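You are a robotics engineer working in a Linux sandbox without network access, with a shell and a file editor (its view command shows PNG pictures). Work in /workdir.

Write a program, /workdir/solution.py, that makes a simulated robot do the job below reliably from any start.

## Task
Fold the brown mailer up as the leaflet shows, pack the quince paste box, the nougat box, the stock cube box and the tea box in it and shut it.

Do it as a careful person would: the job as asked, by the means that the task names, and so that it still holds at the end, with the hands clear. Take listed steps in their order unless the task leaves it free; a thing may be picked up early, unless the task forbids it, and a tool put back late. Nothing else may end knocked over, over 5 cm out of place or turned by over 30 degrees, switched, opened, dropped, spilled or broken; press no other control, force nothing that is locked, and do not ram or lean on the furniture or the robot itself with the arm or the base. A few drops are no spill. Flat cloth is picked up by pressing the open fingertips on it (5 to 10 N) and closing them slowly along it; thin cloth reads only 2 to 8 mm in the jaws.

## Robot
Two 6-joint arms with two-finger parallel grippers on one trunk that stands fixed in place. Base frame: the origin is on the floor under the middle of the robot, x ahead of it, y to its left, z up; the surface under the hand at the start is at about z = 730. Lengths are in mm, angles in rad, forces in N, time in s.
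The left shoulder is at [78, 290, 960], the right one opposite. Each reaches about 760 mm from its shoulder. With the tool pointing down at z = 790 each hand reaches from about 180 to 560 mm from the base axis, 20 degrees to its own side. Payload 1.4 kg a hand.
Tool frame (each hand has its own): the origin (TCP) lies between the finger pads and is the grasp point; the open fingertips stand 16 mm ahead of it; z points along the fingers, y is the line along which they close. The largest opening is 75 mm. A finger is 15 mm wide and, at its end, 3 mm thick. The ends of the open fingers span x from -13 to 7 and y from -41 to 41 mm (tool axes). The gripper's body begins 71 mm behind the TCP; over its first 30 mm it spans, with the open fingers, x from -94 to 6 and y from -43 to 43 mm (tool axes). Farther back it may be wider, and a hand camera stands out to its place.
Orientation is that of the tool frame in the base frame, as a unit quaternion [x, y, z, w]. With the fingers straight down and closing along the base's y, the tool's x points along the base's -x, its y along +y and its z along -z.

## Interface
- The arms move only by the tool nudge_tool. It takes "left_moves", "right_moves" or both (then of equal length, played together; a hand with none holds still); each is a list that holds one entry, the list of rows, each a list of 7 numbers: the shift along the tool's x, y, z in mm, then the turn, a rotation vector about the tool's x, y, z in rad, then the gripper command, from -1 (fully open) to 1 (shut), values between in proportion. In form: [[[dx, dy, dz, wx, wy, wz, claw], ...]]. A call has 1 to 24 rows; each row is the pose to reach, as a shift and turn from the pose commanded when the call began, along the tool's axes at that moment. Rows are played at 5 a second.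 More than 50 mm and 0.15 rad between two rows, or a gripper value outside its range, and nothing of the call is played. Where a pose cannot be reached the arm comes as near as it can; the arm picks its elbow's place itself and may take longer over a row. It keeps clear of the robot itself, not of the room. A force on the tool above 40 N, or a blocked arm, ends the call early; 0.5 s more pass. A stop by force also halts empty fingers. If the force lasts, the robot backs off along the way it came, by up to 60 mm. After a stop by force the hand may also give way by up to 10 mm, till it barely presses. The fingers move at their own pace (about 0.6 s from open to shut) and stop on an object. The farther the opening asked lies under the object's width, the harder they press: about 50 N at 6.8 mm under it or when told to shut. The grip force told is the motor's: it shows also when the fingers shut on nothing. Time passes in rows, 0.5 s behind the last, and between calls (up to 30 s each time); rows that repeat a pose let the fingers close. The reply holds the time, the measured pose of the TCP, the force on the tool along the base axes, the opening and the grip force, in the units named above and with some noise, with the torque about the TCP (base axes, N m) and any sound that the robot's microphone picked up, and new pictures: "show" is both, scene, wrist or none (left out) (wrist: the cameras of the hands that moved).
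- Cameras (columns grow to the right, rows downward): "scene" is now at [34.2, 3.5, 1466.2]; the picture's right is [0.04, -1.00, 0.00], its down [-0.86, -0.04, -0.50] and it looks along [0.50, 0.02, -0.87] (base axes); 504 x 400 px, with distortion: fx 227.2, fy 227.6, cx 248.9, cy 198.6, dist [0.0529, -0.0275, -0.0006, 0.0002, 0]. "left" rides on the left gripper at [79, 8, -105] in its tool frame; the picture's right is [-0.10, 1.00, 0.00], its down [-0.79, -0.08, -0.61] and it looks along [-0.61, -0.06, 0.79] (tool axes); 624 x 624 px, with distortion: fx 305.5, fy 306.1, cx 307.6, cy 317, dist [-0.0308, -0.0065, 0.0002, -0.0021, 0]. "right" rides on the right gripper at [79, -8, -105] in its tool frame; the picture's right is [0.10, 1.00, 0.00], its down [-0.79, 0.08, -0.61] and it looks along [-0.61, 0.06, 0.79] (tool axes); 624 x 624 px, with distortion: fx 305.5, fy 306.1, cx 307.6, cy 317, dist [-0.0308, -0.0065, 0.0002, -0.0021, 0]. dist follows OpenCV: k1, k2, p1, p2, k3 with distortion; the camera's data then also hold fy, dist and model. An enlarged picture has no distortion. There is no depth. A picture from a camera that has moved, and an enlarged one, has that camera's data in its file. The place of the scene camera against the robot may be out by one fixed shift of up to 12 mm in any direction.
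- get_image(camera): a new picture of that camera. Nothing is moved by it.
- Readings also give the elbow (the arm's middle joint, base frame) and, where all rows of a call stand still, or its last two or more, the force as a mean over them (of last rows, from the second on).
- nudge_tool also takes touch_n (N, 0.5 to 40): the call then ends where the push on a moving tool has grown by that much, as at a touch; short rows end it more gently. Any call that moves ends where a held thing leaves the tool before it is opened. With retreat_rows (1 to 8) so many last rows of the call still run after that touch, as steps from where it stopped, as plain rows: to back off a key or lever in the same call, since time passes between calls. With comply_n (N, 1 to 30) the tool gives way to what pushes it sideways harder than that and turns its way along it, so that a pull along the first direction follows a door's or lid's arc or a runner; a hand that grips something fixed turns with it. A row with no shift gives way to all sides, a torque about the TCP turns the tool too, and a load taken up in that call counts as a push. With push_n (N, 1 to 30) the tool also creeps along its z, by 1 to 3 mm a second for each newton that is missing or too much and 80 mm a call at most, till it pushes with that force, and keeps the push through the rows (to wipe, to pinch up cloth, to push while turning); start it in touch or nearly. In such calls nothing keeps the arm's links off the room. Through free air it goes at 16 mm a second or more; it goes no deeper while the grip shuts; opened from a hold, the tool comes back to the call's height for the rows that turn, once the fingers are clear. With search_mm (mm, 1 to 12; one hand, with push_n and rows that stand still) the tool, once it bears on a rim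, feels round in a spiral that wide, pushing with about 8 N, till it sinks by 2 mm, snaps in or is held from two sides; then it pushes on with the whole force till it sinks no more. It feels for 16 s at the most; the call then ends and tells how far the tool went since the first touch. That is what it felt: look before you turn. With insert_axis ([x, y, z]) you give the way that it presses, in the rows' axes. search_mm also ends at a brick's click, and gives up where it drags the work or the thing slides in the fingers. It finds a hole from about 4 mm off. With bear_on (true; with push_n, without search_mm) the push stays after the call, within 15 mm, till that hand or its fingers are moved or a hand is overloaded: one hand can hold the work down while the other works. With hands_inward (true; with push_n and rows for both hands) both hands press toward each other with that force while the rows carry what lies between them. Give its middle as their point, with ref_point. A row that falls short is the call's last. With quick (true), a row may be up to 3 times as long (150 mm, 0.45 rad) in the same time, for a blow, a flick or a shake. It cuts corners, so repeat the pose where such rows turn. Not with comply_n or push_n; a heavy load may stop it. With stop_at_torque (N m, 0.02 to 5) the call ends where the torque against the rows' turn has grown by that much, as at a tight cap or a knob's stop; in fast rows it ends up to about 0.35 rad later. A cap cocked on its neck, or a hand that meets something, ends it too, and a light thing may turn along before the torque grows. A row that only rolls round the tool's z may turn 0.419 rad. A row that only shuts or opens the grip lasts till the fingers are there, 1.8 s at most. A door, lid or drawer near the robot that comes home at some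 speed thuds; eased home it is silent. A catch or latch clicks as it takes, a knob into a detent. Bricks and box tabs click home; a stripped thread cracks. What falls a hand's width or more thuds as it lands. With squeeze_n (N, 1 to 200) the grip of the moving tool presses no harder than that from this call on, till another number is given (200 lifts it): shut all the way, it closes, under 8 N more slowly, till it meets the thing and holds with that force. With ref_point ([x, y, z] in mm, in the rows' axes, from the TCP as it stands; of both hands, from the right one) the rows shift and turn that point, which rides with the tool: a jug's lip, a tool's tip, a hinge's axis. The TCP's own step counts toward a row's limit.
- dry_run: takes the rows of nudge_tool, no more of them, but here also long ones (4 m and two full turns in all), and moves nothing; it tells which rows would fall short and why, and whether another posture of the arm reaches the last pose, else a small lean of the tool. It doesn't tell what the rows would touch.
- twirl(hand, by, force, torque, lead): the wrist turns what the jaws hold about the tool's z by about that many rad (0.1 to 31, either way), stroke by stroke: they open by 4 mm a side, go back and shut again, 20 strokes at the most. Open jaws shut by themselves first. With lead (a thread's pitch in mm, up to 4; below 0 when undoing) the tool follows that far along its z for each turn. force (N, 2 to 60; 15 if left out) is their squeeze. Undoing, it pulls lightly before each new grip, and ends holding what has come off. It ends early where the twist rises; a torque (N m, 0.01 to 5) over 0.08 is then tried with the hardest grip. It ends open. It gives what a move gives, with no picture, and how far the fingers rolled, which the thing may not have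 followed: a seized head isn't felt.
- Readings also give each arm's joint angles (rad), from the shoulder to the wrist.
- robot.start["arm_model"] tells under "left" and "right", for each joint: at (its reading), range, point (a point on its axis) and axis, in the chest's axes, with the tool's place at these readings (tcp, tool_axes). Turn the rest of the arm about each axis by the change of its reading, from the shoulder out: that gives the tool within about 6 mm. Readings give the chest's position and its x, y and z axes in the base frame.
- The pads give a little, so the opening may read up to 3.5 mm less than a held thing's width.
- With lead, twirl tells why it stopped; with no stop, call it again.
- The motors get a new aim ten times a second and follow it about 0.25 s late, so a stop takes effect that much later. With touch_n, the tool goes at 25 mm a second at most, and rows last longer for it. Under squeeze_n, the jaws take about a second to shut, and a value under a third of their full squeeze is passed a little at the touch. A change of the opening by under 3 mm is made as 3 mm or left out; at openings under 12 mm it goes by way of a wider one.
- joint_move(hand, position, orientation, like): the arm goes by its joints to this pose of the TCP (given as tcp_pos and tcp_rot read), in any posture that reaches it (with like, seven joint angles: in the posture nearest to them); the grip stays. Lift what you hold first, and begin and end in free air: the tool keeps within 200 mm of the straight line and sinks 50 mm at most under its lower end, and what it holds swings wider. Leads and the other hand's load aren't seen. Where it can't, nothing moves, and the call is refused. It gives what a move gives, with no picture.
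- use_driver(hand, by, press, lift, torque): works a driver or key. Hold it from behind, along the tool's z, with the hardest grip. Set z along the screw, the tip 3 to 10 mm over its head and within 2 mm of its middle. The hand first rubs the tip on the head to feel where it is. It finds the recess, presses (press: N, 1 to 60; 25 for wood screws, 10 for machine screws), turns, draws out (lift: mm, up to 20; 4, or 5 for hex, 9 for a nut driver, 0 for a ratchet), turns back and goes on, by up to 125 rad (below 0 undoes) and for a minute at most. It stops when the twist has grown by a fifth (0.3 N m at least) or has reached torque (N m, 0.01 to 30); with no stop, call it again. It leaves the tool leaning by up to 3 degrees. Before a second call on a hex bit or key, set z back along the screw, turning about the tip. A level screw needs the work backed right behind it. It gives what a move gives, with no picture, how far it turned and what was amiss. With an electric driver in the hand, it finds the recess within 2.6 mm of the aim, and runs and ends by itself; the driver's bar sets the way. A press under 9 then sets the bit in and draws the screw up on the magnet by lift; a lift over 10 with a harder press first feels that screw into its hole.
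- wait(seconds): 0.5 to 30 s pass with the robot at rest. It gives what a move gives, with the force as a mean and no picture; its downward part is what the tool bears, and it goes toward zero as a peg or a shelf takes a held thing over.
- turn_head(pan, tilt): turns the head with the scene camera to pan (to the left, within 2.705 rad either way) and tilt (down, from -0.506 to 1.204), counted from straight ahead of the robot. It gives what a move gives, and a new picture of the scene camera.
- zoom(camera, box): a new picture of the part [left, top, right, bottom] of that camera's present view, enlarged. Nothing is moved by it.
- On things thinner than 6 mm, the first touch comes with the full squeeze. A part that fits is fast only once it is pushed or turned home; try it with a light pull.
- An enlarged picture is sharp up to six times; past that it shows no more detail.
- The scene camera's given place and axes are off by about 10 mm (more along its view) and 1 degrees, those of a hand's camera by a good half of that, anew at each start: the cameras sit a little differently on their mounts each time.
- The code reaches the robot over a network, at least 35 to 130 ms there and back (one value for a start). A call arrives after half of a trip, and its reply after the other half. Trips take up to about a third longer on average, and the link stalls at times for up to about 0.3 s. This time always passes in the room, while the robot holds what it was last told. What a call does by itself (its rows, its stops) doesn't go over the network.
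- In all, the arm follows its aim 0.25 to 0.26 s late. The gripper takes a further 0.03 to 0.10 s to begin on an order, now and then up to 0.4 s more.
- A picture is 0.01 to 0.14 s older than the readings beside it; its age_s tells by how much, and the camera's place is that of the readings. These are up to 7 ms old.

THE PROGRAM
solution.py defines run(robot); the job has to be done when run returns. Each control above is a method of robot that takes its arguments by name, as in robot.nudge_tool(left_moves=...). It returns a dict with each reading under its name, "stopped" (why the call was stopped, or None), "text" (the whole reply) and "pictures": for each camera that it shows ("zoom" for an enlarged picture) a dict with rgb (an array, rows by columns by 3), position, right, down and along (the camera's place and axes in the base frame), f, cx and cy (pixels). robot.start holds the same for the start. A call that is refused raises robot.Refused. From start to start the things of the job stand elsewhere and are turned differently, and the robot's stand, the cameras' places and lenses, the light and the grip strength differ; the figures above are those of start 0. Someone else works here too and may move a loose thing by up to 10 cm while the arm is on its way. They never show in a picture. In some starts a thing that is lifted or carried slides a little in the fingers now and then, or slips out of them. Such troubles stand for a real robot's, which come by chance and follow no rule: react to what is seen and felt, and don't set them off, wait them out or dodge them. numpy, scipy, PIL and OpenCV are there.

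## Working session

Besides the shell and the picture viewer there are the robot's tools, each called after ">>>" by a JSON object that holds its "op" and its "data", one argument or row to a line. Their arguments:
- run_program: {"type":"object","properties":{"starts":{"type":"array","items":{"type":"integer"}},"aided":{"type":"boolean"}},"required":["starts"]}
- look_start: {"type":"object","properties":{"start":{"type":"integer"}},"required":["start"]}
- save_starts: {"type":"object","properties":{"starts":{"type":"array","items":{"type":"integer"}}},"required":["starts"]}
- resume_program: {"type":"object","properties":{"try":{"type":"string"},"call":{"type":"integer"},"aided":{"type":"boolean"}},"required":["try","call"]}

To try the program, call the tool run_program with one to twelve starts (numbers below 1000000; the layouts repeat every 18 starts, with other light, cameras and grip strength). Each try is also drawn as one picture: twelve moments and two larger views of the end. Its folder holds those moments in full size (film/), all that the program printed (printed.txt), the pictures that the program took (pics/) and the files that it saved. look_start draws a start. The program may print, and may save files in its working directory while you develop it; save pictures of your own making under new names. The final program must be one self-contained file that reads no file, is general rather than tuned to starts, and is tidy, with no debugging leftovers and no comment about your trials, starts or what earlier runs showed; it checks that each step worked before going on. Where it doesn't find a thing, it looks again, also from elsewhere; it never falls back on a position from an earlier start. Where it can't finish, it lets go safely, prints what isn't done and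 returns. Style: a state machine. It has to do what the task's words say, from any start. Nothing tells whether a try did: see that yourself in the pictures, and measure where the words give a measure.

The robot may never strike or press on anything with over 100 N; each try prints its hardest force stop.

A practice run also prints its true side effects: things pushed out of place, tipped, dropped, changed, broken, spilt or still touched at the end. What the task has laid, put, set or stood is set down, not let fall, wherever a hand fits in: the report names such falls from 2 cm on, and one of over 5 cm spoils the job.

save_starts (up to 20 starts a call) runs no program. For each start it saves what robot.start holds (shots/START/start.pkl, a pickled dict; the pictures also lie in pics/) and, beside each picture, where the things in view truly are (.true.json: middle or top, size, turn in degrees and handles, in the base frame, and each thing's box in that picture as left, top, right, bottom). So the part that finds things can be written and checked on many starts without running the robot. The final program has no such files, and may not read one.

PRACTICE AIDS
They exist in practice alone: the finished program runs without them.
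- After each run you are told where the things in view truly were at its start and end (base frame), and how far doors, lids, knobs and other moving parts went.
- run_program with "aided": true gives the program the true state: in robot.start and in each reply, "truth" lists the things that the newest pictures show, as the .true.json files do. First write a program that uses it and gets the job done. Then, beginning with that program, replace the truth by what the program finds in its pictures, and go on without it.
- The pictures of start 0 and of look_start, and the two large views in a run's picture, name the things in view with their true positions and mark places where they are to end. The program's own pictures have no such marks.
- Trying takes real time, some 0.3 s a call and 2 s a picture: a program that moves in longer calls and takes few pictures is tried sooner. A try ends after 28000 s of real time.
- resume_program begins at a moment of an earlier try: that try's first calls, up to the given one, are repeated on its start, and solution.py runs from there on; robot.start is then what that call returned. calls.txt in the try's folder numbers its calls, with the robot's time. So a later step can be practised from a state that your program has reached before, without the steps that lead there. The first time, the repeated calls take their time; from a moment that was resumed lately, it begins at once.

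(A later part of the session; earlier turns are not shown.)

```bash
cd /workdir/dev; cat j_job.py
```

```text
# ---------------------------------------------------------------- the job

STATES = ("survey", "calibrate", "lay_out", "clear", "place", "lift", "walls", "prop", "ears", "raise_side", "roll_side", "catch_side",
          "squeeze_side", "lock_side", "pack", "wings", "tuck", "crease", "catch_lid", "shut", "recover")
PLACES = {"quince paste box": (-33, 4, 0), "tea box": (33, 4, 0),           # u, v and the height of the underside
          "stock cube box": (0, -8, 19), "nougat box": (0, -21, 19)}
CALIBRATION_POSES = ((-120, 60, 900, 0, 0, 0), (-30, 170, 850, 0, 0, 85), (-70, 190, 810, -90, 50, 0), (-160, 40, 820, -20, 45, 70),
                     (-60, -60, 830, -90, 15, -60), (-140, 0, 820, 0, 35, -50), (-30, 60, 840, -150, 25, 10), (-90, 20, 800, 0, 0, 20))
SIDE_SHAPES = ((0, 0, 0), (8, 41, 0), (50, 3, 3), (52, 46, 66), (90, 85, 95))      # outer wall, top and inner wall, left alone
LID_SHAPES = ((0, 0), (0, 43), (5, 92), (32, 95), (50, 95), (90, 100))             # lid and tuck
MIDDLE = pose(None, (*BLANK_MIDDLE, 0))


def turn_of(base):
    return math.degrees(wrap(yaw_of(base) + math.pi / 2))


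def hand_for(box):
    return "left" if box[1, 3] > 0 else "right"


class Job(Bench):
    """The states of the job; each does its step, checks it and gives the name of the next one."""

    def __init__(self, robot):
        super().__init__(robot)
        self.first = self.second = None             # the hands in the order in which they hold the front wall
        self.side = self.site = self.work_x = None  # the second hand's side, and where the mailer is worked on
        self.calibrated, self.locked = [], []
        self.missed = Counter()                     # the ways of sliding the blank that did not work
        self.failures, self.failed = Counter(), None

    # ---- getting ready

    def survey(self):
        rig = self.rig
        rig.anchor(*SIDE)
        rig.play(*[rig.track(hand).swing(park_pose(hand), 75).hold(2) for hand in SIDE])
        for _ in range(2):
            base, match = spot_blank(rig.look(TABLE_TOP))
            eye, self.base, share = settle_eye(rig.look(corners(base, {}), 40), base)
            if match > 0.6 and share > 0.6:
                break
        else:
            raise Trouble("the flat mailer is not found")
        rig.eye = eye
        self.table = Table(rig.look(TABLE_TOP))
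        return "calibrate"

    def calibrate(self):
        rig, hand = self.rig, next(hand for hand in SIDE if hand not in self.calibrated)
        side, views = SIDE[hand], []
        x, y = carry(self.base, MIDDLE[:3, 3])[:2]
        for dx, dy, z, azimuth, tilt, roll in CALIBRATION_POSES:
            goal = pose(tilted(side * azimuth, tilt, side * roll), (max(min(x, 440) + dx, 310), y + side * dy, z))
            if self.reachable(hand, goal, opening=75):
                rig.play(self.reach(hand, goal, 75).hold(2), show="wrist")
                views.append(rig.hand_view(hand))
                views[-1].poses = panel_poses(self.base, {})
        self.park(hand)
        if self.locate() > 3:
            return "calibrate"
        count, scatter = calibrate(rig.arms[hand], views)
        if count < 4 or scatter > 1.8 or np.abs(rig.arms[hand].errors / ERROR_SPREAD).max() > 4.5:
            rig.arms[hand].set_errors(np.zeros(22))
            raise Trouble(f"the {hand} hand's pictures do not agree with the mailer")
        rig.white[hand] = np.median([view.balance() for view in views], 0)
        self.calibrated.append(hand)
        return "calibrate" if len(self.calibrated) < 2 else "lay_out"

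    def lay_out(self):
        """Moves the head camera's place to where the arms say it is, and chooses where to work."""
        rig = self.rig
        drift = np.mean([arm.drift() for arm in rig.arms.values()], 0) * (1, 1, 0)
        for arm in rig.arms.values():
            arm.set_errors(arm.errors - np.r_[drift, np.zeros(19)])
        rig.eye, self.base = shifted(rig.eye, -drift), shifted(self.base, -drift)
        self.table = Table(rig.look(TABLE_TOP))
        self.work_x = max(425, self.table.near + 105)
        self.side = 1 if turn_of(self.base) < 0 else -1
        self.first, self.second = ("left", "right")[::self.side]
        sites = [standing(x, 155 * self.side, -105 * self.side) for x in np.arange(self.work_x - 15, 365, -5)]
        self.site = next((site for site in sites if self.table.before_leaflet(corners(site, {})) > 30), sites[-1])
        return "clear"

    def packing_grasp(self, name, hand, box, spare=0):
        """The grasp by which a box that lies so can be taken up to be packed, or None."""
        grasps = [flat_pose(0, 0, turn, 0) @ box_grasp(name, 31, 13 if PLACES[name][2] else 15) for turn in (0, math.pi)]
        return next((G for G in grasps if self.reachable(hand, box @ G, shifted(box @ G, UP * 45), opening=75, spare=spare)), None)

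    def out_of_the_way(self, name, box, spare=4):
        """Whether a box that lies so is clear of all the folding and can be packed from there."""
        balls, hand = box_balls(name, box), hand_for(box)
        swept = np.linspace(*[carry(T, MIDDLE[:3, 3]) for T in (self.base, self.site)], 8)
        return (np.abs(balls[:, 1]).min() > 395 and room_between(balls, np.c_[swept, np.full(8, 240)]) > 10
                and all(room_between(balls, box_balls(other, T)) > 30 for other, T in self.boxes.items() if other != name)
                and self.table.within(balls) > 25 and self.packing_grasp(name, hand, box, spare) is not None)

    def places_aside(self, name, hand):
        places = (flat_pose(x, y * SIDE[hand], 0, TABLE + BOXES[name][2] / 2) for y in (435, 420, 465, 495) for x in range(320, 570, 15))
        return (place for place in places if self.out_of_the_way(name, place, 10))

    def plan_clearing(self, name, hand, box):
        """A grasp on the box and a place aside to put it, or None."""
        arm, others = self.rig.arms[hand], [box_balls(other, T) for other, T in self.boxes.items() if other != name]

        def possible(T):
            return self.reachable(hand, T, shifted(T, UP * 45), opening=75)

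        def clear_of_others(T):
            balls = arm.balls(arm.solve(T)[0], BOXES[name][1] + 20)
            return all(room_between(balls, other) > -3 for other in others)

        turns = [flat_pose(0, 0, turn, 0) for turn in (0, math.pi)]
        grasps = [turn @ box_grasp(name, tilt) for tilt in (0, 15, -15, 30, -30, 42, -42, 52) for turn in turns]
        grasps = [grasp for grasp in grasps if possible(box @ grasp) and clear_of_others(box @ grasp)]
        return next(((grasp, place @ turn) for place in self.places_aside(name, hand) if grasps for grasp in grasps for turn in turns
                     if possible(place @ turn @ grasp)), None)

    def put_aside(self, name):
        """Moves a box out of the way, or, if it cannot be taken up where it lies, toward there."""
        rig, hand, plan = self.rig, hand_for(self.boxes[name]), []
        if not self.plan_clearing(name, hand, self.boxes[name]):
            place = next(self.places_aside(name, hand), pose(None, (420, 420 * SIDE[hand], 0)))
            self.drag(name, hand, place[:3, 3])
            return

        def choose_grasp(box):
            plan[:] = self.plan_clearing(name, hand, box) or ()
            if not plan:
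                raise Trouble(f"no grasp is found on the {name}")
            return plan[0]

        self.pick(name, hand, choose_grasp)
        grasp, place = plan
        rig.play(self.reach(hand, shifted(place @ grasp, UP * 35), rig.arms[hand].opening), carrying=True)
        self.set_down(hand, place @ grasp)
        rig.play(rig.track(hand).hold(3, min(75, BOXES[name][1] + 24)).line(shifted(place @ grasp, UP * 45)))
        self.boxes[name] = place
        self.park(hand)

    def clear(self):
        for name in BOXES:
            self.find_box(name)
        astray = {name: box for name, box in self.boxes.items() if not self.out_of_the_way(name, box)}
        if not astray:
            return "place"
        self.put_aside(next((name for name, box in astray.items() if self.plan_clearing(name, hand_for(box), box)), min(astray)))
        return "clear"

    def plan_sliding(self):
        """The hand, the side and the slot by which the blank can be slid farthest toward its site, and its poses on the way."""
        turn = wrap(yaw_of(self.site) - yaw_of(self.base))
        goal = self.site @ MIDDLE @ flat_pose(0, 0, np.clip(turn, -0.12, 0.12), 0)      # the fingertip has play in the slot
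        distance, angle = gap(self.base @ MIDDLE, goal)
        way = [blend(self.base @ MIDDLE, goal, share) @ inv(MIDDLE) for share in np.linspace(0, 1, 3 + int(max(distance, 120 * angle) / 24))]
        for i, base in list(enumerate(way))[1:]:
            while self.table.before_leaflet(corners(base, {})) < 22:
                way[i] = base = shifted(base, (-5, 0, 0))
        best = (0,)
        for hand, side, v, lean, flip in itertools.product(SIDE, (1, -1), (29.5, -29.5), (1, -1), (1, -1)):
            arm, keys = self.rig.arms[hand], [Frame(base, side).pose(slot_key(v, lean, flip)) for base in way]
            if self.reachable(hand, shifted(keys[0], UP * 50), keys[0], opening=14):
                q, steps = arm.solve(keys[0])[0], 0
                for key in keys[1:]:
                    raised = arm.solve(shifted(key, UP * 50), q)[1]
                    q, miss = arm.solve(key, q)
                    if max(miss, raised) > 1 or q[2] < BENT + 0.1 or body_room(arm.balls(q, 14)) < 25:
                        break
                    steps += 1
                best = max(best, (steps / 2 ** self.missed[hand, side, (v, lean, flip)], steps, v, lean, hand, side, flip))
        if not best[0]:
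            raise Trouble("no way is found to slide the flat mailer")
        _, steps, v, lean, hand, side, flip = best
        return hand, side, (v, lean, flip), way[:steps + 1]

    def place(self):
        self.locate()
        distance, angle = gap(self.base, self.site)
        if max(distance / 18, angle / 0.07) < 1 + self.missed.total() / 5:
            return "lift"
        hand, side, slot, way = self.plan_sliding()
        self.rig.play(self.reach(hand, slot_key(*slot, w=50), 14, self.frame(hand, side)))
        if not self.undisturbed():
            return "place"
        track = self.track(hand, side).line(slot_key(*slot, w=9), step=12).hold(2).line(slot_key(*slot), step=3).press(-3 * UP, 2)
        track.line(slot_key(*slot, du=-6), slot_key(*slot, du=6), slot_key(*slot), step=3).hold(2)
        keys, track.frame = [Frame(base, side).pose(slot_key(*slot)) for base in way], Frame()
        for A, B in zip(keys, keys[1:]):
            track.line(B, step=6, turn=0.05, force=1.5 * unit(B[:3, 3] - A[:3, 3] + 1e-6) - 3 * UP)
        self.rig.play(track.hold(2).press(SLACK, 2).line(shifted(keys[-1], UP * 50), step=15))
        self.base = way[-1]
        self.park(hand)
        self.locate()
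        if gap(self.base @ MIDDLE, way[-1] @ MIDDLE)[0] > 0.6 * gap(way[0] @ MIDDLE, way[-1] @ MIDDLE)[0] + 5:
            self.missed[hand, side, slot] += 1
        return "place"

    # ---- back wall and front wall

    def lift(self):
        """One hand pins the back wall; the other pushes the front edge toward it till the base rises, and so creases it."""
        rig, hand = self.rig, self.first
        track = self.approach(self.second, back_pin(70), 0, self.side)
        rig.play(track.line(back_pin(11), step=15).hold(1).line(back_pin(2.6), step=3).press((0, -5, -16)).hold(1))
        if self.angles.get("base", 0) > 12:
            return "walls"

        def arc(tilt, r=165):
            return front_edge(56.5 - r * cosd(tilt), r * sind(tilt))

        track = self.approach(hand, front_edge(-123, 50), 50, self.side)
        track.line(front_edge(-119, 6), step=12).line(front_edge(-119, 0), step=3).hold(1).line(front_edge(-104, 0), step=3).hold(1)
        track.line(front_edge(-109, 0), force=(0, 4, -1)).press((0, 10, -1), 2).hold(1)
        for tilt in np.arange(2.5, 71, 2.5):
            track.line(arc(tilt), force=base_load(tilt, 10, min(2, tilt / 7.5)))
        track.hold(2).line(arc(55), force=base_load(55, 5, 0), step=10).line(arc(40, 170), force=SLACK, step=10)
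        rig.play(track.line(arc(40, 240)))
        self.angles["base"] = 20
        self.locate("base")
        if self.angles["base"] < 12:
            raise Trouble("the base has not risen")
        return "walls"

    def walls(self):
        """Rolls the base over the back wall to crease that, lays it down again and creases the front wall."""
        rig, hand, pin, side = self.rig, self.first, self.second, self.side
        start = self.angles["base"] + 1
        track = self.reach(hand, front_grip(start + 2, 0, 75, start + 2), 36, self.frame(hand, side))
        rig.play(track.hold(1).line(front_grip(start, 0, 24, start), step=12).hold(1).hold(4, 0))
        self.check_pinch(hand, "front wall")

        def roll(tilts, load):
            track = self.track(hand, side)
            for tilt in tilts:
                track.line(front_grip(tilt, 0, 24, tilt), step=12, force=front_load(tilt, base_load(tilt, *load(tilt))))
            return track.hold(1)

        def creasing(tilt):
            return min(10, tilt / 9, 21 - tilt / 10), 2.7

        rig.play(roll(np.linspace(start + 4, 92, 8), creasing), self.track(pin, side).press((0, -3, -9), 10))
        self.angles["base"] = 92
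        rig.play(self.track(pin, side).press(SLACK).line(back_pin(13), shifted(back_pin(33), (0, 140, 0))))
        self.park(pin)
        rig.play(roll((102, 115, 128, 138), creasing).press(front_load(138, (0, -4, -13))).hold(1))
        track = roll(range(130, 79, -10), lambda tilt: ((tilt - 80) / 7.5, (tilt - 80) / 30))
        for tilt in range(70, -1, -10):
            moment = min(300, (80 - tilt) * 13)
            track.line(front_grip(80, 0, 24, tilt), step=12, force=front_load(80, -(2 + moment / 113 / max(cosd(tilt), 0.5)) * UP, moment))
        track.hold(1)
        for angle, moment in ((100, 300), (112, 300), (120, 300), (90, 130)):
            track.line(front_grip(angle, 0), force=front_load(angle, -6 * UP, moment)).hold(2)
        rig.play(track)
        self.check_pinch(hand, "front wall")
        self.hold, self.angles = Hold(hand, side, 0, 24), {"front": 90, "back": 65}
        self.locate("back", "lid")
        if self.angles["back"] < 52:
            raise Trouble("the back wall does not stay up")
        return "prop"

    def prop(self):
        """Bends a back ear backward as a leg, so that the mailer stands while the hands change over."""
        rig, hand, side = self.rig, self.second, self.side
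        turned = [standing(self.base[0, 3], 130 * side, -60 * side), standing(self.work_x + 15, 110 * side, -35 * side)]
        self.bring(*turned)
        rig.play(self.holding(60, 10).hold(1))
        self.angles["front"] = 62
        self.locate("back", "lid")
        start = prop_pose(0, -20)
        track = self.approach(hand, shifted(start, (35, 0, 45)), 0).line(start, step=15)
< truncated lines 274-319 >
        rig, hand = self.rig, self.side_hand()
        rig.clicks, (angle, lift) = 0, (87, 34) if self.locked else (82, 36)
        under = shifted(side_pose(0, 0), UP * 12)
        track = self.reach(hand, shifted(under, (55, 0, 30)), 0, self.frame(hand)).line(shifted(under, (50, 0, 0)), step=15)
        rig.play(track, self.holding(angle + 3, lift=lift))
        rig.play(self.track(hand).line(under, step=12).hold(1))
        rig.play(self.track(hand).line(side_pose(20, 26), step=8), self.holding(angle).press(front_load(angle, -13 * UP, 80)).hold(1))
        self.angles.update({hand + " outer": 14, hand + " top": 6, hand + " inner": 6})
        self.locate(hand + " outer", hand + " inner", "back", "lid")
        track = self.track(hand)
        for outer in range(25, 91, 5):
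            track.line(side_pose(outer, outer + min(14, outer - 19)), force=1.9 * side_push(outer + 20))
        rig.play(track.hold(1))
        rig.play(self.holding(88 if self.locked else 86, 13, 200).hold(1))
        self.angles.update({hand + " outer": 89, hand + " top": 7, hand + " inner": 6, hand + " front ear": 90, hand + " back ear": 90})
        self.locate("back", "lid")
        return "roll_side"

    def roll_side(self):
        """Rolls the inner wall over the ears, till the fingers stand astride the double wall."""
        track = self.track(self.side_hand())
        for inner, opening in ((120, 0), (135, 10), (150, 24), (165, 36), (180, 36)):
            track.line(side_pose(90, inner, opening), opening=opening, step=6, force=7.5 * side_push(inner))
        track.hold(1)
        for opening, w, down, clear in ((36, 53, 10, 8), (33, 46, 9, 4), (29, 36, 6, 0)):
            track.line(shifted(side_fork(opening, w), clear * U), opening=opening, force=-down * UP, step=4).hold(2)
        self.rig.play(track)
        return "squeeze_side"

    def catch_side(self):
        raise Trouble("todo")

    def squeeze_side(self):
        """Squeezes the double wall, in small steps for a light grip, and strokes the inner wall down, its tabs into their slots."""
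        rig, hand = self.rig, self.side_hand()
        rig.play(self.track(hand).line(side_fork(25, 27, 4), opening=25, force=SLACK, step=8).hold(2))
        for openings in ((22, 19, 16, 13), (19, 16, 13, 10)):
            for opening in openings if rig.clicks < 2 else ():
                rig.play(self.track(hand).hold(2, opening).line(side_fork(opening, 24, 7), step=8).hold(1))
            if rig.clicks < 2:
                rig.play(self.track(hand).press((9, 0, 0), 2).press((9, 1.5, -10), 2).press((9, 3.3, -22), 8).hold(1).press(SLACK))
        rig.play(self.track(hand).hold(3, 30).line(side_fork(26, 75)))
        return "lock_side"

    def lock_side(self):
        """Presses on the double wall, each time nearer to its inner edge, till the fingertips pass inside it."""
        rig, hand, way, presses = self.rig, self.side_hand(), np.array([-0.1, 0.15, -1]), 0
        for u in range(96, 80, -3):
            rig.play(self.track(hand).line(side_top(u, 72), opening=0).hold(3))
            rig.correct(hand, 0.8)
            rig.play(self.track(hand).line(side_top(u, 68)).hold(2).line(side_top(u, 60), step=3, force=6 * way).hold(2))
            track, on_wall = self.track(hand), rig.lag(hand)[2] > -7
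            if on_wall:
                track.press(14 * way, 2).hold(1).press(22 * way, 2).hold(3)
            rig.play(track.press(SLACK).line(side_top(u, 80)))
            presses += on_wall
            if presses and not on_wall:
                break
        if rig.clicks < 2 and not (presses > 1 and self.failures["lock_side"]):
            raise Trouble(f"the {hand} side wall has not clicked")
        self.angles.update({hand + " outer": 90, hand + " top": 89, hand + " inner": 91, "back": 88})
        self.locked.append(hand)
        self.park(hand)
        if len(self.locked) == 2:
            self.bring(self.packing_site("left"))
        self.let_go(87)
        self.locate("back", "lid")
        return "ears" if len(self.locked) < 2 else "pack"

    # ---- packing

    def packing_site(self, hand):
        """Where the mailer stands for this hand to lay a box lengthwise: turned so that the wrist passes the lid."""
        return standing(self.work_x, 0, 27 * SIDE[hand])

    def push_back(self, hand, tool):
        """With the front finger, pushes the box just laid in back against the back wall."""
        def finger(v, roll):
            R = rot(U * math.radians(roll)) @ (inv(self.base) @ tool)[:3, :3]
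            return touching(R, (0, -np.sign(R[1, 1]) * 27.5, 16), (0, v, 31))

        track = self.track(hand, 1).line(finger(-35, 13), step=5)
        for v in range(-30, 7, 6):
            track.line(finger(v, np.interp(v, (-35, 0), (13, 25))))
        self.rig.play(track.hold(2).line(finger(-2, 25), step=5).line(shifted(finger(-2, 25), (0, -20, 70)), step=12))

    def pack(self):
        rig, name = self.rig, next((name for name in PLACES if name not in self.packed), None)
        if name is None:
            return "wings"
        self.find_box(name)
        hand, (u, v, w) = hand_for(self.boxes[name]), PLACES[name]
        self.locate("lid")
        if self.packing_grasp(name, hand, self.boxes[name], 2) is None:
            self.put_aside(name)
            return "pack"
        distance, angle = gap(self.base, self.packing_site(hand))
        if (w and angle > 0.12) or distance > 30:
            self.take_hold(hand)
            self.bring(self.packing_site(hand))
            self.let_go(89)
            self.locate("lid")

        def choose_grasp(box):
            grasp = self.packing_grasp(name, hand, box)
            if grasp is None:
                raise Trouble(f"no grasp is found on the {name}")
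            return grasp

        grasp = self.pick(name, hand, choose_grasp)
        tail = (-SIDE[hand] * U if w else slope(0))
        place = flat_pose(u, v, 0 if w else math.pi / 2, HALF + w + BOXES[name][2] / 2)
        place = max((place @ flat_pose(0, 0, turn, 0) for turn in (0, math.pi)), key=lambda T: -(T @ grasp)[:3, 2] @ tail)
        for _ in range(3):
            rig.play(self.reach(hand, shifted(self.base @ place @ grasp, UP * (72 - w)), rig.arms[hand].opening).hold(1), carrying=True)
            self.check_grip(hand, name)
            if self.undisturbed():
                break
        tool = self.base @ place @ grasp
        rig.play(rig.track(hand).line(shifted(tool, UP * (72 - w)), step=8), carrying=True)
        self.set_down(hand, tool)
        rig.play(rig.track(hand).hold(3, BOXES[name][1] + 5))
        if name == "stock cube box":
            self.push_back(hand, tool)
            place = shifted(place, (0, 36, 0))
        else:
            rig.play(rig.track(hand).line(shifted(tool, UP * (75 - w)), step=12))
        self.packed[name] = place
        self.park(hand)
        self.locate("lid")
        if box_shown(rig.look(corners(self.base, self.angles)), name, self.base @ place) < 0.5:
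            raise Trouble(f"the {name} does not lie in its place")
        return "pack"

    # ---- shutting

    def wings(self):
        rig, hand = self.rig, next((hand for hand in SIDE if not self.angles.get(hand + " wing")), None)
        if hand is None:
            return "tuck"
        self.take_hold(OTHER[hand])
        site = standing(self.work_x - 12, 0, 0)
        if gap(self.base, site)[0] > 12 or gap(self.base, site)[1] > 0.06:
            self.bring(site)
        rig.play(self.holding(89, 10, 250).hold(1))
        self.locate("lid")
        start = wing_pose(0, 0, off=20)
        track = self.approach(hand, shifted(start, (55, 0, 25)), 0).line(start, step=15)
        for angle in (0, 12, 24, 36, 48, 60, 72, 84, 96, 108, 120, 130):
            opening, push = np.interp(angle, (12, 60, 100, 130), (0, 55, 52, 40)), min(3.3, angle / 6)
            track.line(wing_pose(angle, opening, give=2 * push * cosd(angle)), opening=opening, force=push * wing_push(angle), step=8)
        track.hold(1)
        for angle, opening, push in ((142, 30, 2), (152, 22, 1), (160, 15, 0)):
            track.line(wing_pose(angle, opening, 38, 1.5), opening=opening, force=push * wing_push(110), step=5).hold(1)
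        track.hold(2).line(wing_pose(130, 45, 38), opening=45, step=8).line(wing_pose(90, 56), opening=56, step=10)
        rig.play(track.line(shifted(wing_pose(90, 56), (60, 0, 25))))
        self.angles[hand + " wing"] = 87
        self.park(hand)
        self.let_go(89)
        self.locate("lid")
        if self.still_shows(hand + " wing", 0, 30, 55):
            self.angles[hand + " wing"] = 0
            raise Trouble(f"the {hand} wing is not folded")
        return "wings"

    def tuck(self):
        rig, hand = self.rig, "right"
        rig.play(self.approach(hand, tuck_pinch(0, 75), 40).line(tuck_pinch(0), step=12).hold(1).hold(4, 0))
        self.check_pinch(hand, "tuck flap")
        track = self.track(hand).press(tuck_load(0, 0, 4), 2)
        for tuck in range(8, 89, 8):
            track.line(tuck_pinch(tuck), force=tuck_load(tuck, min(220, tuck * 20), 4, min(2.2, tuck / 10)))
        track.hold(2)
        for tuck in (76, 65, 54, 44):
            track.line(tuck_pinch(tuck), force=tuck_load(tuck, (tuck - 44) * 5, (tuck - 44) / 11))
        rig.play(track.hold(3, 40).line(tuck_pinch(44, 75)))
        self.angles["tuck"] = 43
        return "crease"

    def crease(self):
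        """Presses the tuck flat on the lid and, holding both, creases the lid."""
        rig, hand = self.rig, "right"
        start, opening, _ = corner_press(0, 43, 44, 8, 8)
        track = self.approach(hand, shifted(start, UP * 20), opening).line(start, step=10)
        steps = [(1, 45, 44, 8), (6, 50, 44, 8), (11, 56, 44, 8), (14, 62, 44, 8), (16, 68, 44, 8), (17, 74, 43, 7), (17, 80, 42, 6),
                 (17, 86, 41, 4), (16, 92, 40), (15, 98, 39), (14, 104, 38), (13, 110, 37), (11, 118, 37)]
        for step in steps + [(8, tuck, 37) for tuck in (126, 134, 142, 150)]:
            T, opening, load = corner_press(*step)
            track.line(T, opening=opening, step=5, force=load)
        track.hold(2).line(lid_pinch(12, 14), opening=14, step=3, force=-3 * UP).hold(1)
        rig.play(track.line(lid_pinch(12, 7), opening=7, step=3).hold(2, 5))
        if not 4 < rig.width(hand) < 9:
            raise Trouble("the tuck is not folded on the lid")
        track = self.track(hand)
        for lid in (18, 26, 34, 42, 50, 57, 62):
            down = min(5, 236 / (76 * sind(lid)))
            track.line(lid_pinch(lid, 7), force=(0, 0, -down, 236 - down * 76 * sind(lid), 0, 0), step=8)
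        track.hold(2)
        for lid in (54, 46, 38, 32):
            track.line(lid_pinch(lid, 7), force=(30 - lid) / 10 * UP, step=8)
        rig.play(track)
        self.angles.update(lid=32, tuck=172)
        return "shut"

    def catch_lid(self):
        raise Trouble("todo")

    def shut(self):
        """Guides the tuck in behind the front wall and holds the lid down till it has settled."""
        rig, hand = self.rig, "right"
        track = self.track(hand)
        steps = [(33, 150, 34), (33, 135, 36), (33, 120, 39)] + [(lid, 112) for lid in (33, 38, 43, 48, 53, 58, 61, 64, 67, 70)]
        for step in steps:
            T, opening, load = corner_cradle(*step)
            track.line(T, opening=opening, force=load, step=5)
        track.hold(1)
        for lid, pitch, down in ((72, 65, 4), (74, 80, 4), (78, 95, 5), (83, 100, 6), (90, 100, 8)):
            track.line(lid_press(lid, pitch), opening=55, step=4, force=-down * UP).hold(2)
        rig.play(track)
        rig.rest(30)
        rig.play(self.track(hand).press(SLACK).line(shifted(lid_press(90, 100), UP * 15), step=4).line(shifted(lid_press(90, 100), UP * 110)))
        self.angles.update(lid=91, tuck=100)
        self.park(hand)
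        self.recognise([{"lid": lid} for lid in (35, 55, 90)])
        if self.angles["lid"] < 80:
            raise Trouble("the lid does not stay shut")
        return "done"

    # ---- after a step has failed

    def stop_work(self, keep_hold=False):
        """Takes the force off both hands and frees them, the one that holds the front wall last."""
        rig = self.rig
        rig.rest(0.5)
        rig.anchor(*SIDE)
        rig.take_over()
        holder = self.hold.hand if self.hold else self.first or "left"
        self.free(OTHER[holder])
        if not (keep_hold and self.hold and self.pinches(holder)):
            self.free(holder)

    def recover(self):
        """Frees the hands, sees what shape the mailer has and gives the state to go on from."""
        stage = STATES.index(self.failed)
        self.stop_work(keep_hold=STATES.index("prop") <= stage <= STATES.index("lock_side"))
        if stage <= STATES.index("place"):
            if self.failed != "survey":
                self.locate()
            return self.failed
        if stage <= STATES.index("prop"):
            return self.recover_walls()
        if stage <= STATES.index("lock_side"):
            return self.recover_side()
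        if stage <= STATES.index("wings"):
            self.locate("lid")
            return self.failed
        return self.recover_lid()

    def recover_walls(self):
        if self.hold:
            self.locate("back", "lid")
            return "prop"
        leg = self.second + " back ear"
        lying = [{"base": base, "back": 0, "front": front, leg: 0} for base, front in ((0, 0), (20, 0), (45, 0), (65, 0), (65, 62))]
        upright = [{"base": -3, "back": 66, "front": front, leg: ear} for front, ear in ((0, 0), (62, 0), (62, -70))]
        self.recognise(lying + upright, "base", "back")
        if self.angles["back"] < 30:
            self.angles["back"] = 0
            if self.angles["base"] > 12:
                return "lift"
            self.angles = {}
            return "clear"
        if self.angles[leg]:
            return "ears"
        self.take_hold(self.first)
        return "prop"

    def recover_side(self):
        if len(self.locked) == 2:
            if self.hold:
                self.let_go(87)
            self.locate("back", "lid")
            return "pack"
        hand = self.side_hand()
        names = [hand + name for name in (" outer", " top", " inner")]
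        self.recognise([dict(zip(names, shape)) for shape in SIDE_SHAPES], names[0], "back", "lid")
        if self.angles[names[0]] < 15:
            if self.hold:
                self.let_go(87 if self.locked else 62)
            return "ears"
        if not self.hold:
            self.take_hold(OTHER[hand])
        self.rig.play(self.holding(88, 13, 200).hold(1))
        self.locate(names[0], "back", "lid")
        return "catch_side"

    def recover_lid(self):
        self.recognise([{"lid": lid, "tuck": tuck} for lid, tuck in LID_SHAPES], "lid")
        return "tuck" if self.angles["tuck"] < 30 else "crease" if self.angles["lid"] < 20 else "catch_lid"
```

```bash
cd /workdir/dev; sed -n 268,322p j_job.py; cat k_run.py
```

```text
        self.bring(*turned)
        rig.play(self.holding(60, 10).hold(1))
        self.angles["front"] = 62
        self.locate("back", "lid")
        start = prop_pose(0, -20)
        track = self.approach(hand, shifted(start, (35, 0, 45)), 0).line(start, step=15)
        for angle in np.linspace(0, -140, 11):
            track.line(prop_pose(angle), force=-min(1.8, -angle / 11) * wing_push(angle))
        track.hold(2)
        for angle in (-120, -100, -80, -60, -45):
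            track.line(prop_pose(angle), force=-max(0, (-angle - 65) / 35) * wing_push(angle))
        rig.play(track.line(shifted(prop_pose(-45), (35, 0, 45))))
        self.angles.update({hand + " back ear": -70, "back": 69})
        self.park(hand)
        self.let_go(62)
        self.angles["base"] = -3
        self.locate("base", "back", "lid")
        return "ears"

    # ---- ears and side walls

    def side_hand(self):
        """The hand whose side of the mailer is to be folded next."""
        return self.second if self.locked else self.first

    def fold_ear(self, hand, end):
        name, wall = (hand + " back ear", self.angles["back"]) if end > 0 else (hand + " front ear", 89)
        first, last = self.angles.get(name, 0), 175 if end > 0 else 152
        start = ear_pose(end, wall, first, 24)
        track = self.approach(hand, shifted(start, (55, 0, 55)), 0).line(start, step=15)
        for angle in np.linspace(first, last, int((last - first) / 15) + 1):
            track.line(ear_pose(end, wall, angle), force=min(1.8, (angle - first) / 11) * ear_push(end, wall, angle))
        track.hold(2)
        for angle in (135, 115, 95, 75, 60):
            track.line(ear_pose(end, wall, angle), force=max(0, (angle - 85) / 40) * ear_push(end, wall, angle))
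        self.rig.play(track.line(shifted(ear_pose(end, wall, 60), (55, 0, 55))))
        self.angles[name] = 80

    def ears(self):
        hand = self.side_hand()
        self.take_hold(OTHER[hand])
        self.bring(standing(self.work_x, 0, -8 * self.side * len(self.locked)))
        self.angles["back"] = 88 if self.locked else 80
        self.rig.play(self.holding(89, 11, 120).hold(1))
        self.locate("back", "lid")
        for end in (1, -1):
            self.fold_ear(hand, end)
        self.locate("back", "lid")
        return "raise_side"

    def raise_side(self):
        """The holding hand lifts the mailer so that a finger gets under the side wall, which then raises it."""
        rig, hand = self.rig, self.side_hand()
        rig.clicks, (angle, lift) = 0, (87, 34) if self.locked else (82, 36)
        under = shifted(side_pose(0, 0), UP * 12)


def work(job, state):
    visits = Counter()
    while state != "done":
        visits[state] += 1
        try:
            if visits[state] > 20:
                raise Trouble("the step does not come to an end")
            state = getattr(job, state)()
        except (Trouble, job.rig.robot.Refused, ValueError) as trouble:
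            print(f"{state}: {trouble}")
            job.failures[state] += 1
            job.failed = job.failed if state == "recover" else state
            if job.failures[state] > 4:
                return give_up(job)
            state = "recover"
    print("The mailer is folded, packed and shut.")


def give_up(job):
    for _ in range(2):
        try:
            job.stop_work()
            break
        except (Trouble, job.rig.robot.Refused, ValueError) as trouble:
            print(f"letting go: {trouble}")
    print(f"Not done: the step '{job.failed}' and those after it.")


def run(robot):
    work(Job(robot), "survey")
```

```bash
cd /workdir/dev; cat i_bench.py
```

```text
# ---------------------------------------------------------------- knowing where things are, and free ways between them

TABLE_TOP = [(x, y, TABLE) for x in (150, 800) for y in (-650, 650)]
Hold = namedtuple("Hold", "hand side u r")          # a pinch on the front wall


def park_pose(hand):
    return pose(DOWN, (290, 470 * SIDE[hand], 960))


class Bench:
    """The things on the table as last seen, and moves of the hands among them."""

    def __init__(self, robot):
        self.rig, self.table = Rig(robot), None
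        self.base, self.angles = None, {}           # the mailer's pose and the angles of its panels
        self.boxes, self.packed = {}, {}            # poses of the boxes on the table, and of those in the mailer in its axes
        self.loose, self.hold = (), None            # the panels whose angles may change by themselves
        self.taken_at = None                        # the pose of the tool where it last took up a box

    def frame(self, hand, side=None):
        """The mailer's axes for a hand that works from its own side, or from this one."""
        return Frame(self.base, side or -SIDE[hand])

    def track(self, hand, side=None):
        return self.rig.track(hand, self.frame(hand, side))

    def locate(self, *loose):
        """Finds the mailer and the angles of the loose panels anew; gives how far it is from where it was thought."""
        view, self.loose = self.rig.look(corners(self.base, self.angles), 15), loose
        found = fit_mailer(view, self.base, self.angles, loose)
        if found[2] < 0.72:
            view = self.rig.look(corners(self.base, self.angles), 110)
            rough = spot_mailer(view, self.base, self.angles) if self.angles else spot_blank(self.rig.look(TABLE_TOP))[0]
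            view = self.rig.look(corners(rough, self.angles), 15)
            found = max(found, fit_mailer(view, rough, self.angles, loose), key=lambda fit: fit[2])
        if found[2] < 0.45:
            raise Trouble("the mailer is not seen as it should be")
        before = corners(self.base, self.angles)
        distance = np.linalg.norm(corners(found[0], self.angles) - before, axis=1).mean()
        self.base, self.angles = found[:2]
        if self.hold:
            frame = self.frame(self.hold.hand, self.hold.side)
            self.hold = self.hold._replace(u=carry(inv(frame.origin) @ self.rig.where(self.hold.hand), TIP)[0])
        return distance

    def recognise(self, shapes, *loose):
        """Finds the mailer in that one of the shapes (changes to its angles) which agrees best with the picture."""
        shapes = [{**self.angles, **shape} for shape in shapes]
        view = self.rig.look(np.concatenate([corners(self.base, shape) for shape in shapes]), 100)
        fits = [fit_mailer(view, base, shape, loose) for shape in shapes for base in (self.base, spot_mailer(view, self.base, shape))]
        self.base, self.angles, _ = max(fits, key=lambda fit: agreement(view, *fit[:2]) + 0.2 * fit[2])
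        self.locate(*loose)

    def undisturbed(self):
        """Whether the mailer still stands where it was seen; if not, it is found anew."""
        before = self.base, self.angles, self.hold
        if self.locate(*self.loose) > 6:
            return False
        self.base, self.angles, self.hold = before
        return True

    def still_shows(self, panel, *angles):
        """Whether the panel shows at one of these angles instead of the one it should have."""
        view = self.rig.look(corners(self.base, {**self.angles, panel: angles[0]}), 25)
        return max(card_shown(view, self.base, self.angles, panel, angle) for angle in angles) > 0.6

    def find_box(self, name):
        """Finds a box on the table: from the head, and failing that with the hand cameras from either side."""
        near = spot_box(self.rig.look(TABLE_TOP), name)
        box = None if near is None else fit_box(self.rig.look(near, 75), name, near)
        for hand, y in (("left", 200), ("right", -200), ("left", 430), ("right", -430)):
            if box is None:
                self.rig.play(self.reach(hand, pose(tilted(0, 30), (330, y, 980)), 75).hold(2), show="wrist")
                view = self.rig.hand_view(hand)
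                near = spot_box(view, name)
                box = None if near is None else fit_box(view, name, near)
                self.park(hand)
        if box is None:
            raise Trouble(f"the {name} is not found")
        self.boxes[name] = box

    def room(self, arm, q, opening):
        """The clearance of an arm at these joints from all that is known to stand about."""
        balls, other = arm.balls(q, opening), self.rig.arms[OTHER[arm.hand]]
        boxes = {**self.boxes, **{name: self.base @ box for name, box in self.packed.items()}}
        return min(body_room(balls), (balls[:, 2] - balls[:, 3]).min() - TABLE,
                   room_between(balls, other.balls(other.q, other.opening)) - 10,
                   self.table.before_leaflet(balls, balls[:, 3]),
                   room_to_panels(balls, panel_poses(self.base, self.angles)),
                   *[room_between(balls, box_balls(name, box)) + 10 for name, box in boxes.items()])

    def reachable(self, hand, *poses, opening=0, spare=0):
        """Whether the hand reaches all these poses, clear of the robot and the leaflet."""
        arm = self.rig.arms[hand]
        for T in poses:
            q, miss = arm.solve(T)
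            balls = arm.balls(q, opening)
            if miss > 1 or q[2] < BENT or body_room(balls) < 22 + spare or self.table.before_leaflet(balls, balls[:, 3]) < 5:
                return False
        return True

    def reach(self, hand, goal, opening, frame=Frame()):
        """A track through free air to the pose."""
        arm, goal = self.rig.arms[hand], frame.pose(goal)
        end, miss = arm.solve(goal)
        if miss > 3:
            raise Trouble(f"the {hand} hand cannot reach {goal[:3, 3].round()}")
        wide = max(opening, arm.opening)
        ends, known = [(q, self.room(arm, q, wide)) for q in (arm.q, end)], {}

        def lack(a, b):
            """By how much the way between two postures comes too close to something."""
            key = a.tobytes() + b.tobytes()
            if key not in known:
                known[key] = max(min(25, *[room - 3 + 25 * np.abs(q - at).max() for at, room in ends]) - self.room(arm, q, wide)
                                 for q in np.linspace(a, b, 2 + int(np.abs(b - a).max() / 0.08))[1:])
            return known[key]

        def ways_off(q):
            T = arm.tool(q)
            steps = [UP * h + np.array([0, arm.side * y, 0]) - T[:3, 2] * back for h, y, back in
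                     ((0, 0, 70), (90, 0, 0), (40, 90, 30), (170, 40, 0), (60, 190, 0))]
            return [[]] + [[arm.solve(shifted(T, d), q)[0]] for d in steps]

        aside = [[]] + [[arm.solve(pose(tilted(0, 25), (x, arm.side * y, z)))[0]] for x, y, z in ((300, 330, 930), (330, 180, 1020))]
        leaving, coming = ways_off(arm.q), ways_off(end)
        paths = [[arm.q, *a, *m, *b, end] for a in leaving for m in aside for b in coming]
        best = (np.inf, None)
        for path in sorted(paths, key=lambda p: (np.abs(np.diff(p, axis=0)) * (2, 2, 2, 1, 1, 0.5)).max(1).sum() + 0.05 * len(p)):
            if all(lack(a, b) < best[0] for a, b in zip(path, path[1:])):
                best = max(lack(a, b) for a, b in zip(path, path[1:])), path
                if best[0] <= 0:
                    break
        if best[0] > 15:
            raise Trouble(f"the {hand} hand finds no free way to {goal[:3, 3].round()}")
        track, arm.trim = self.rig.track(hand, frame), np.zeros(6)
        for q in best[1][1:]:
            track.swing(q, opening)
        return track

    def approach(self, hand, goal, opening, side=None):
        """Brings the hand to a pose in the mailer's axes, and again if the mailer was moved meanwhile."""
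        for _ in range(3):
            self.rig.play(self.reach(hand, goal, opening, self.frame(hand, side)))
            if self.hold or self.undisturbed():
                return self.track(hand, side)
        raise Trouble("the mailer does not stay where it is")

    def park(self, *hands):
        for hand in hands:
            self.rig.play(self.reach(hand, park_pose(hand), 75))

    def free(self, hand):
        """Takes a hand out of whatever it was doing and parks it; a box that it still holds goes back to where it lay."""
        rig, arm = self.rig, self.rig.arms[hand]
        if len(arm.cargo) and rig.width(hand) > arm.opening + 3:
            rig.play(self.reach(hand, shifted(self.taken_at, UP * 35), arm.opening), carrying=True)
            self.set_down(hand, self.taken_at)
        arm.cargo = np.zeros((0, 4))
        if self.hold and self.hold.hand == hand:
            self.hold = None
        if gap(arm.tool(), park_pose(hand))[0] > 40:
            track = rig.track(hand).hold(3, min(75, rig.width(hand) + 16) if rig.width(hand) > 1 else 0)
            backs = [shifted(arm.tool(), UP * up - arm.tool()[:3, 2] * back) for up, back in ((15, 60), (15, 30), (40, 0))]
            for back in [back for back in backs if self.reachable(hand, back)][:1]:
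                track.line(back, step=12)
            rig.play(track)
        self.park(hand)

    def pinches(self, hand):
        return 1.0 < self.rig.width(hand) < 4.5

    def check_pinch(self, hand, what):
        if not self.pinches(hand):
            raise Trouble(f"the {hand} hand has missed the {what}")

    def holding(self, angle, down=0, moment=0, lift=0):
        """A track on which the holding hand keeps the front wall at this angle and presses the base down, or lifts it."""
        hand, side, u, r = self.hold
        track = self.rig.track(hand, Frame(shifted(self.base, UP * lift), side))
        return track.line(front_grip(angle, u, r), force=front_load(angle, -down * UP, moment, r), step=8)

    def take_hold(self, hand):
        """Pinches the front wall on the hand's own side, above the boxes if there are any."""
        tilt, (u, r) = max(self.angles.get("base", 0), 0), (45, 41) if self.packed else (56, 24)
        angle = self.angles["front"] + self.angles.get("base", 0)
        track = self.approach(hand, front_grip(angle, u, 85, tilt), 30 if self.packed else 40)
        self.rig.play(track.line(front_grip(angle, u, r, tilt), step=12).hold(1).hold(4, 0))
        self.check_pinch(hand, "front wall")
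        self.hold = Hold(hand, -SIDE[hand], u, r)
        self.rig.play(self.holding(89, 4, 100))
        self.angles.update(base=0, front=89)

    def let_go(self, angle):
        """Lets the front wall go at its resting angle and parks the hand."""
        hand, _, u, _ = self.hold
        self.rig.play(self.holding(angle).hold(3, 30).line(front_grip(angle, u, 90)))
        self.hold, self.angles["front"] = None, angle
        self.park(hand)

    def bring(self, *goals):
        """Takes the mailer through these poses by its front wall."""
        hand, side, u, r = self.hold
        lift = UP * (3 if self.packed else 8)
        track = self.holding(89, lift=lift[2])
        for goal in goals:
            distance, angle = gap(self.base, goal)
            for share in np.linspace(0, 1, 2 + int(max(distance / 20, angle / 0.08)))[1:]:
                track.frame = Frame(shifted(blend(self.base, goal, share), lift), side)
                track.line(front_grip(89, u, r))
            self.base = goal
        track.frame = Frame(self.base, side)
        self.rig.play(track.hold(1).line(front_grip(89, u, r), step=4).hold(1))
        self.check_pinch(hand, "front wall")
        self.angles["front"] = 89

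    def pick(self, name, hand, choose_grasp):
        """Lifts a box off the table, by the grasp in its axes that choose_grasp gives for its pose."""
        rig, width = self.rig, BOXES[name][1]
        for _ in range(3):
            box = self.boxes[name]
            grasp = choose_grasp(box)
            rig.play(self.reach(hand, shifted(box @ grasp, UP * 45), min(75, width + 28)).hold(2), show="wrist")
            seen = fit_box(rig.hand_view(hand), name, np.r_[box[:2, 3], TABLE])
            if seen is None:
                self.park(hand)
                self.find_box(name)
                continue
            self.boxes[name] = seen = like(seen, box)
            if gap(seen, box)[0] < 12 and gap(seen, box)[1] < 0.15:
                break
        else:
            raise Trouble(f"the {name} is not where it was seen")
        rig.play(rig.track(hand).line(shifted(seen @ grasp, UP * 25), seen @ grasp, step=12).hold(1).hold(4, width - 7))
        self.check_grip(hand, name)
        del self.boxes[name]
        rig.arms[hand].cargo, self.taken_at = box_balls(name, inv(grasp)), seen @ grasp
        rig.play(rig.track(hand).line(shifted(seen @ grasp, UP * 35), step=15), carrying=True)
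        return grasp

    def drag(self, name, hand, goal):
        """Draws a box some way toward a point, with the shut fingertips on its top."""
        top = carry(self.boxes[name], (0, 0, BOXES[name][2] / 2))
        way = np.r_[goal[:2] - top[:2], 0]
        way *= min(1, 80 / np.linalg.norm(way))
        outward = top - self.rig.arms[hand].points[0]
        starts = [touching(tilted(math.degrees(math.atan2(outward[1], outward[0])), tilt), TIP, top + UP * 5 * abs(sind(tilt)))
                  for tilt in (0, 25, -25, 45, -45, 58)]
        start = next((T for T in starts if self.reachable(hand, *[shifted(T, d + UP * h) for d in (0, way) for h in (0, 35)])), None)
        if start is None:
            raise Trouble(f"the {name} is out of reach")
        track = self.reach(hand, shifted(start, UP * 35), 0).line(shifted(start, UP * 8), step=10).line(start, step=3).press(-5 * UP)
        self.rig.play(track.line(shifted(start, way), step=6).hold(2).press(SLACK).line(shifted(start, way + UP * 35)))
        self.boxes[name] = shifted(self.boxes[name], way)
        self.park(hand)

    def check_grip(self, hand, name):
        if abs(self.rig.width(hand) - BOXES[name][1] + 1) > 3.5:
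            raise Trouble(f"the {name} is not between the fingers")

    def set_down(self, hand, tool):
        """Lowers the carried box till the tool has this pose."""
        self.rig.play(self.rig.track(hand).line(shifted(tool, UP * 12), step=12).hold(1).line(tool, step=4).hold(2), carrying=True)
        self.rig.arms[hand].cargo = np.zeros((0, 4))
```

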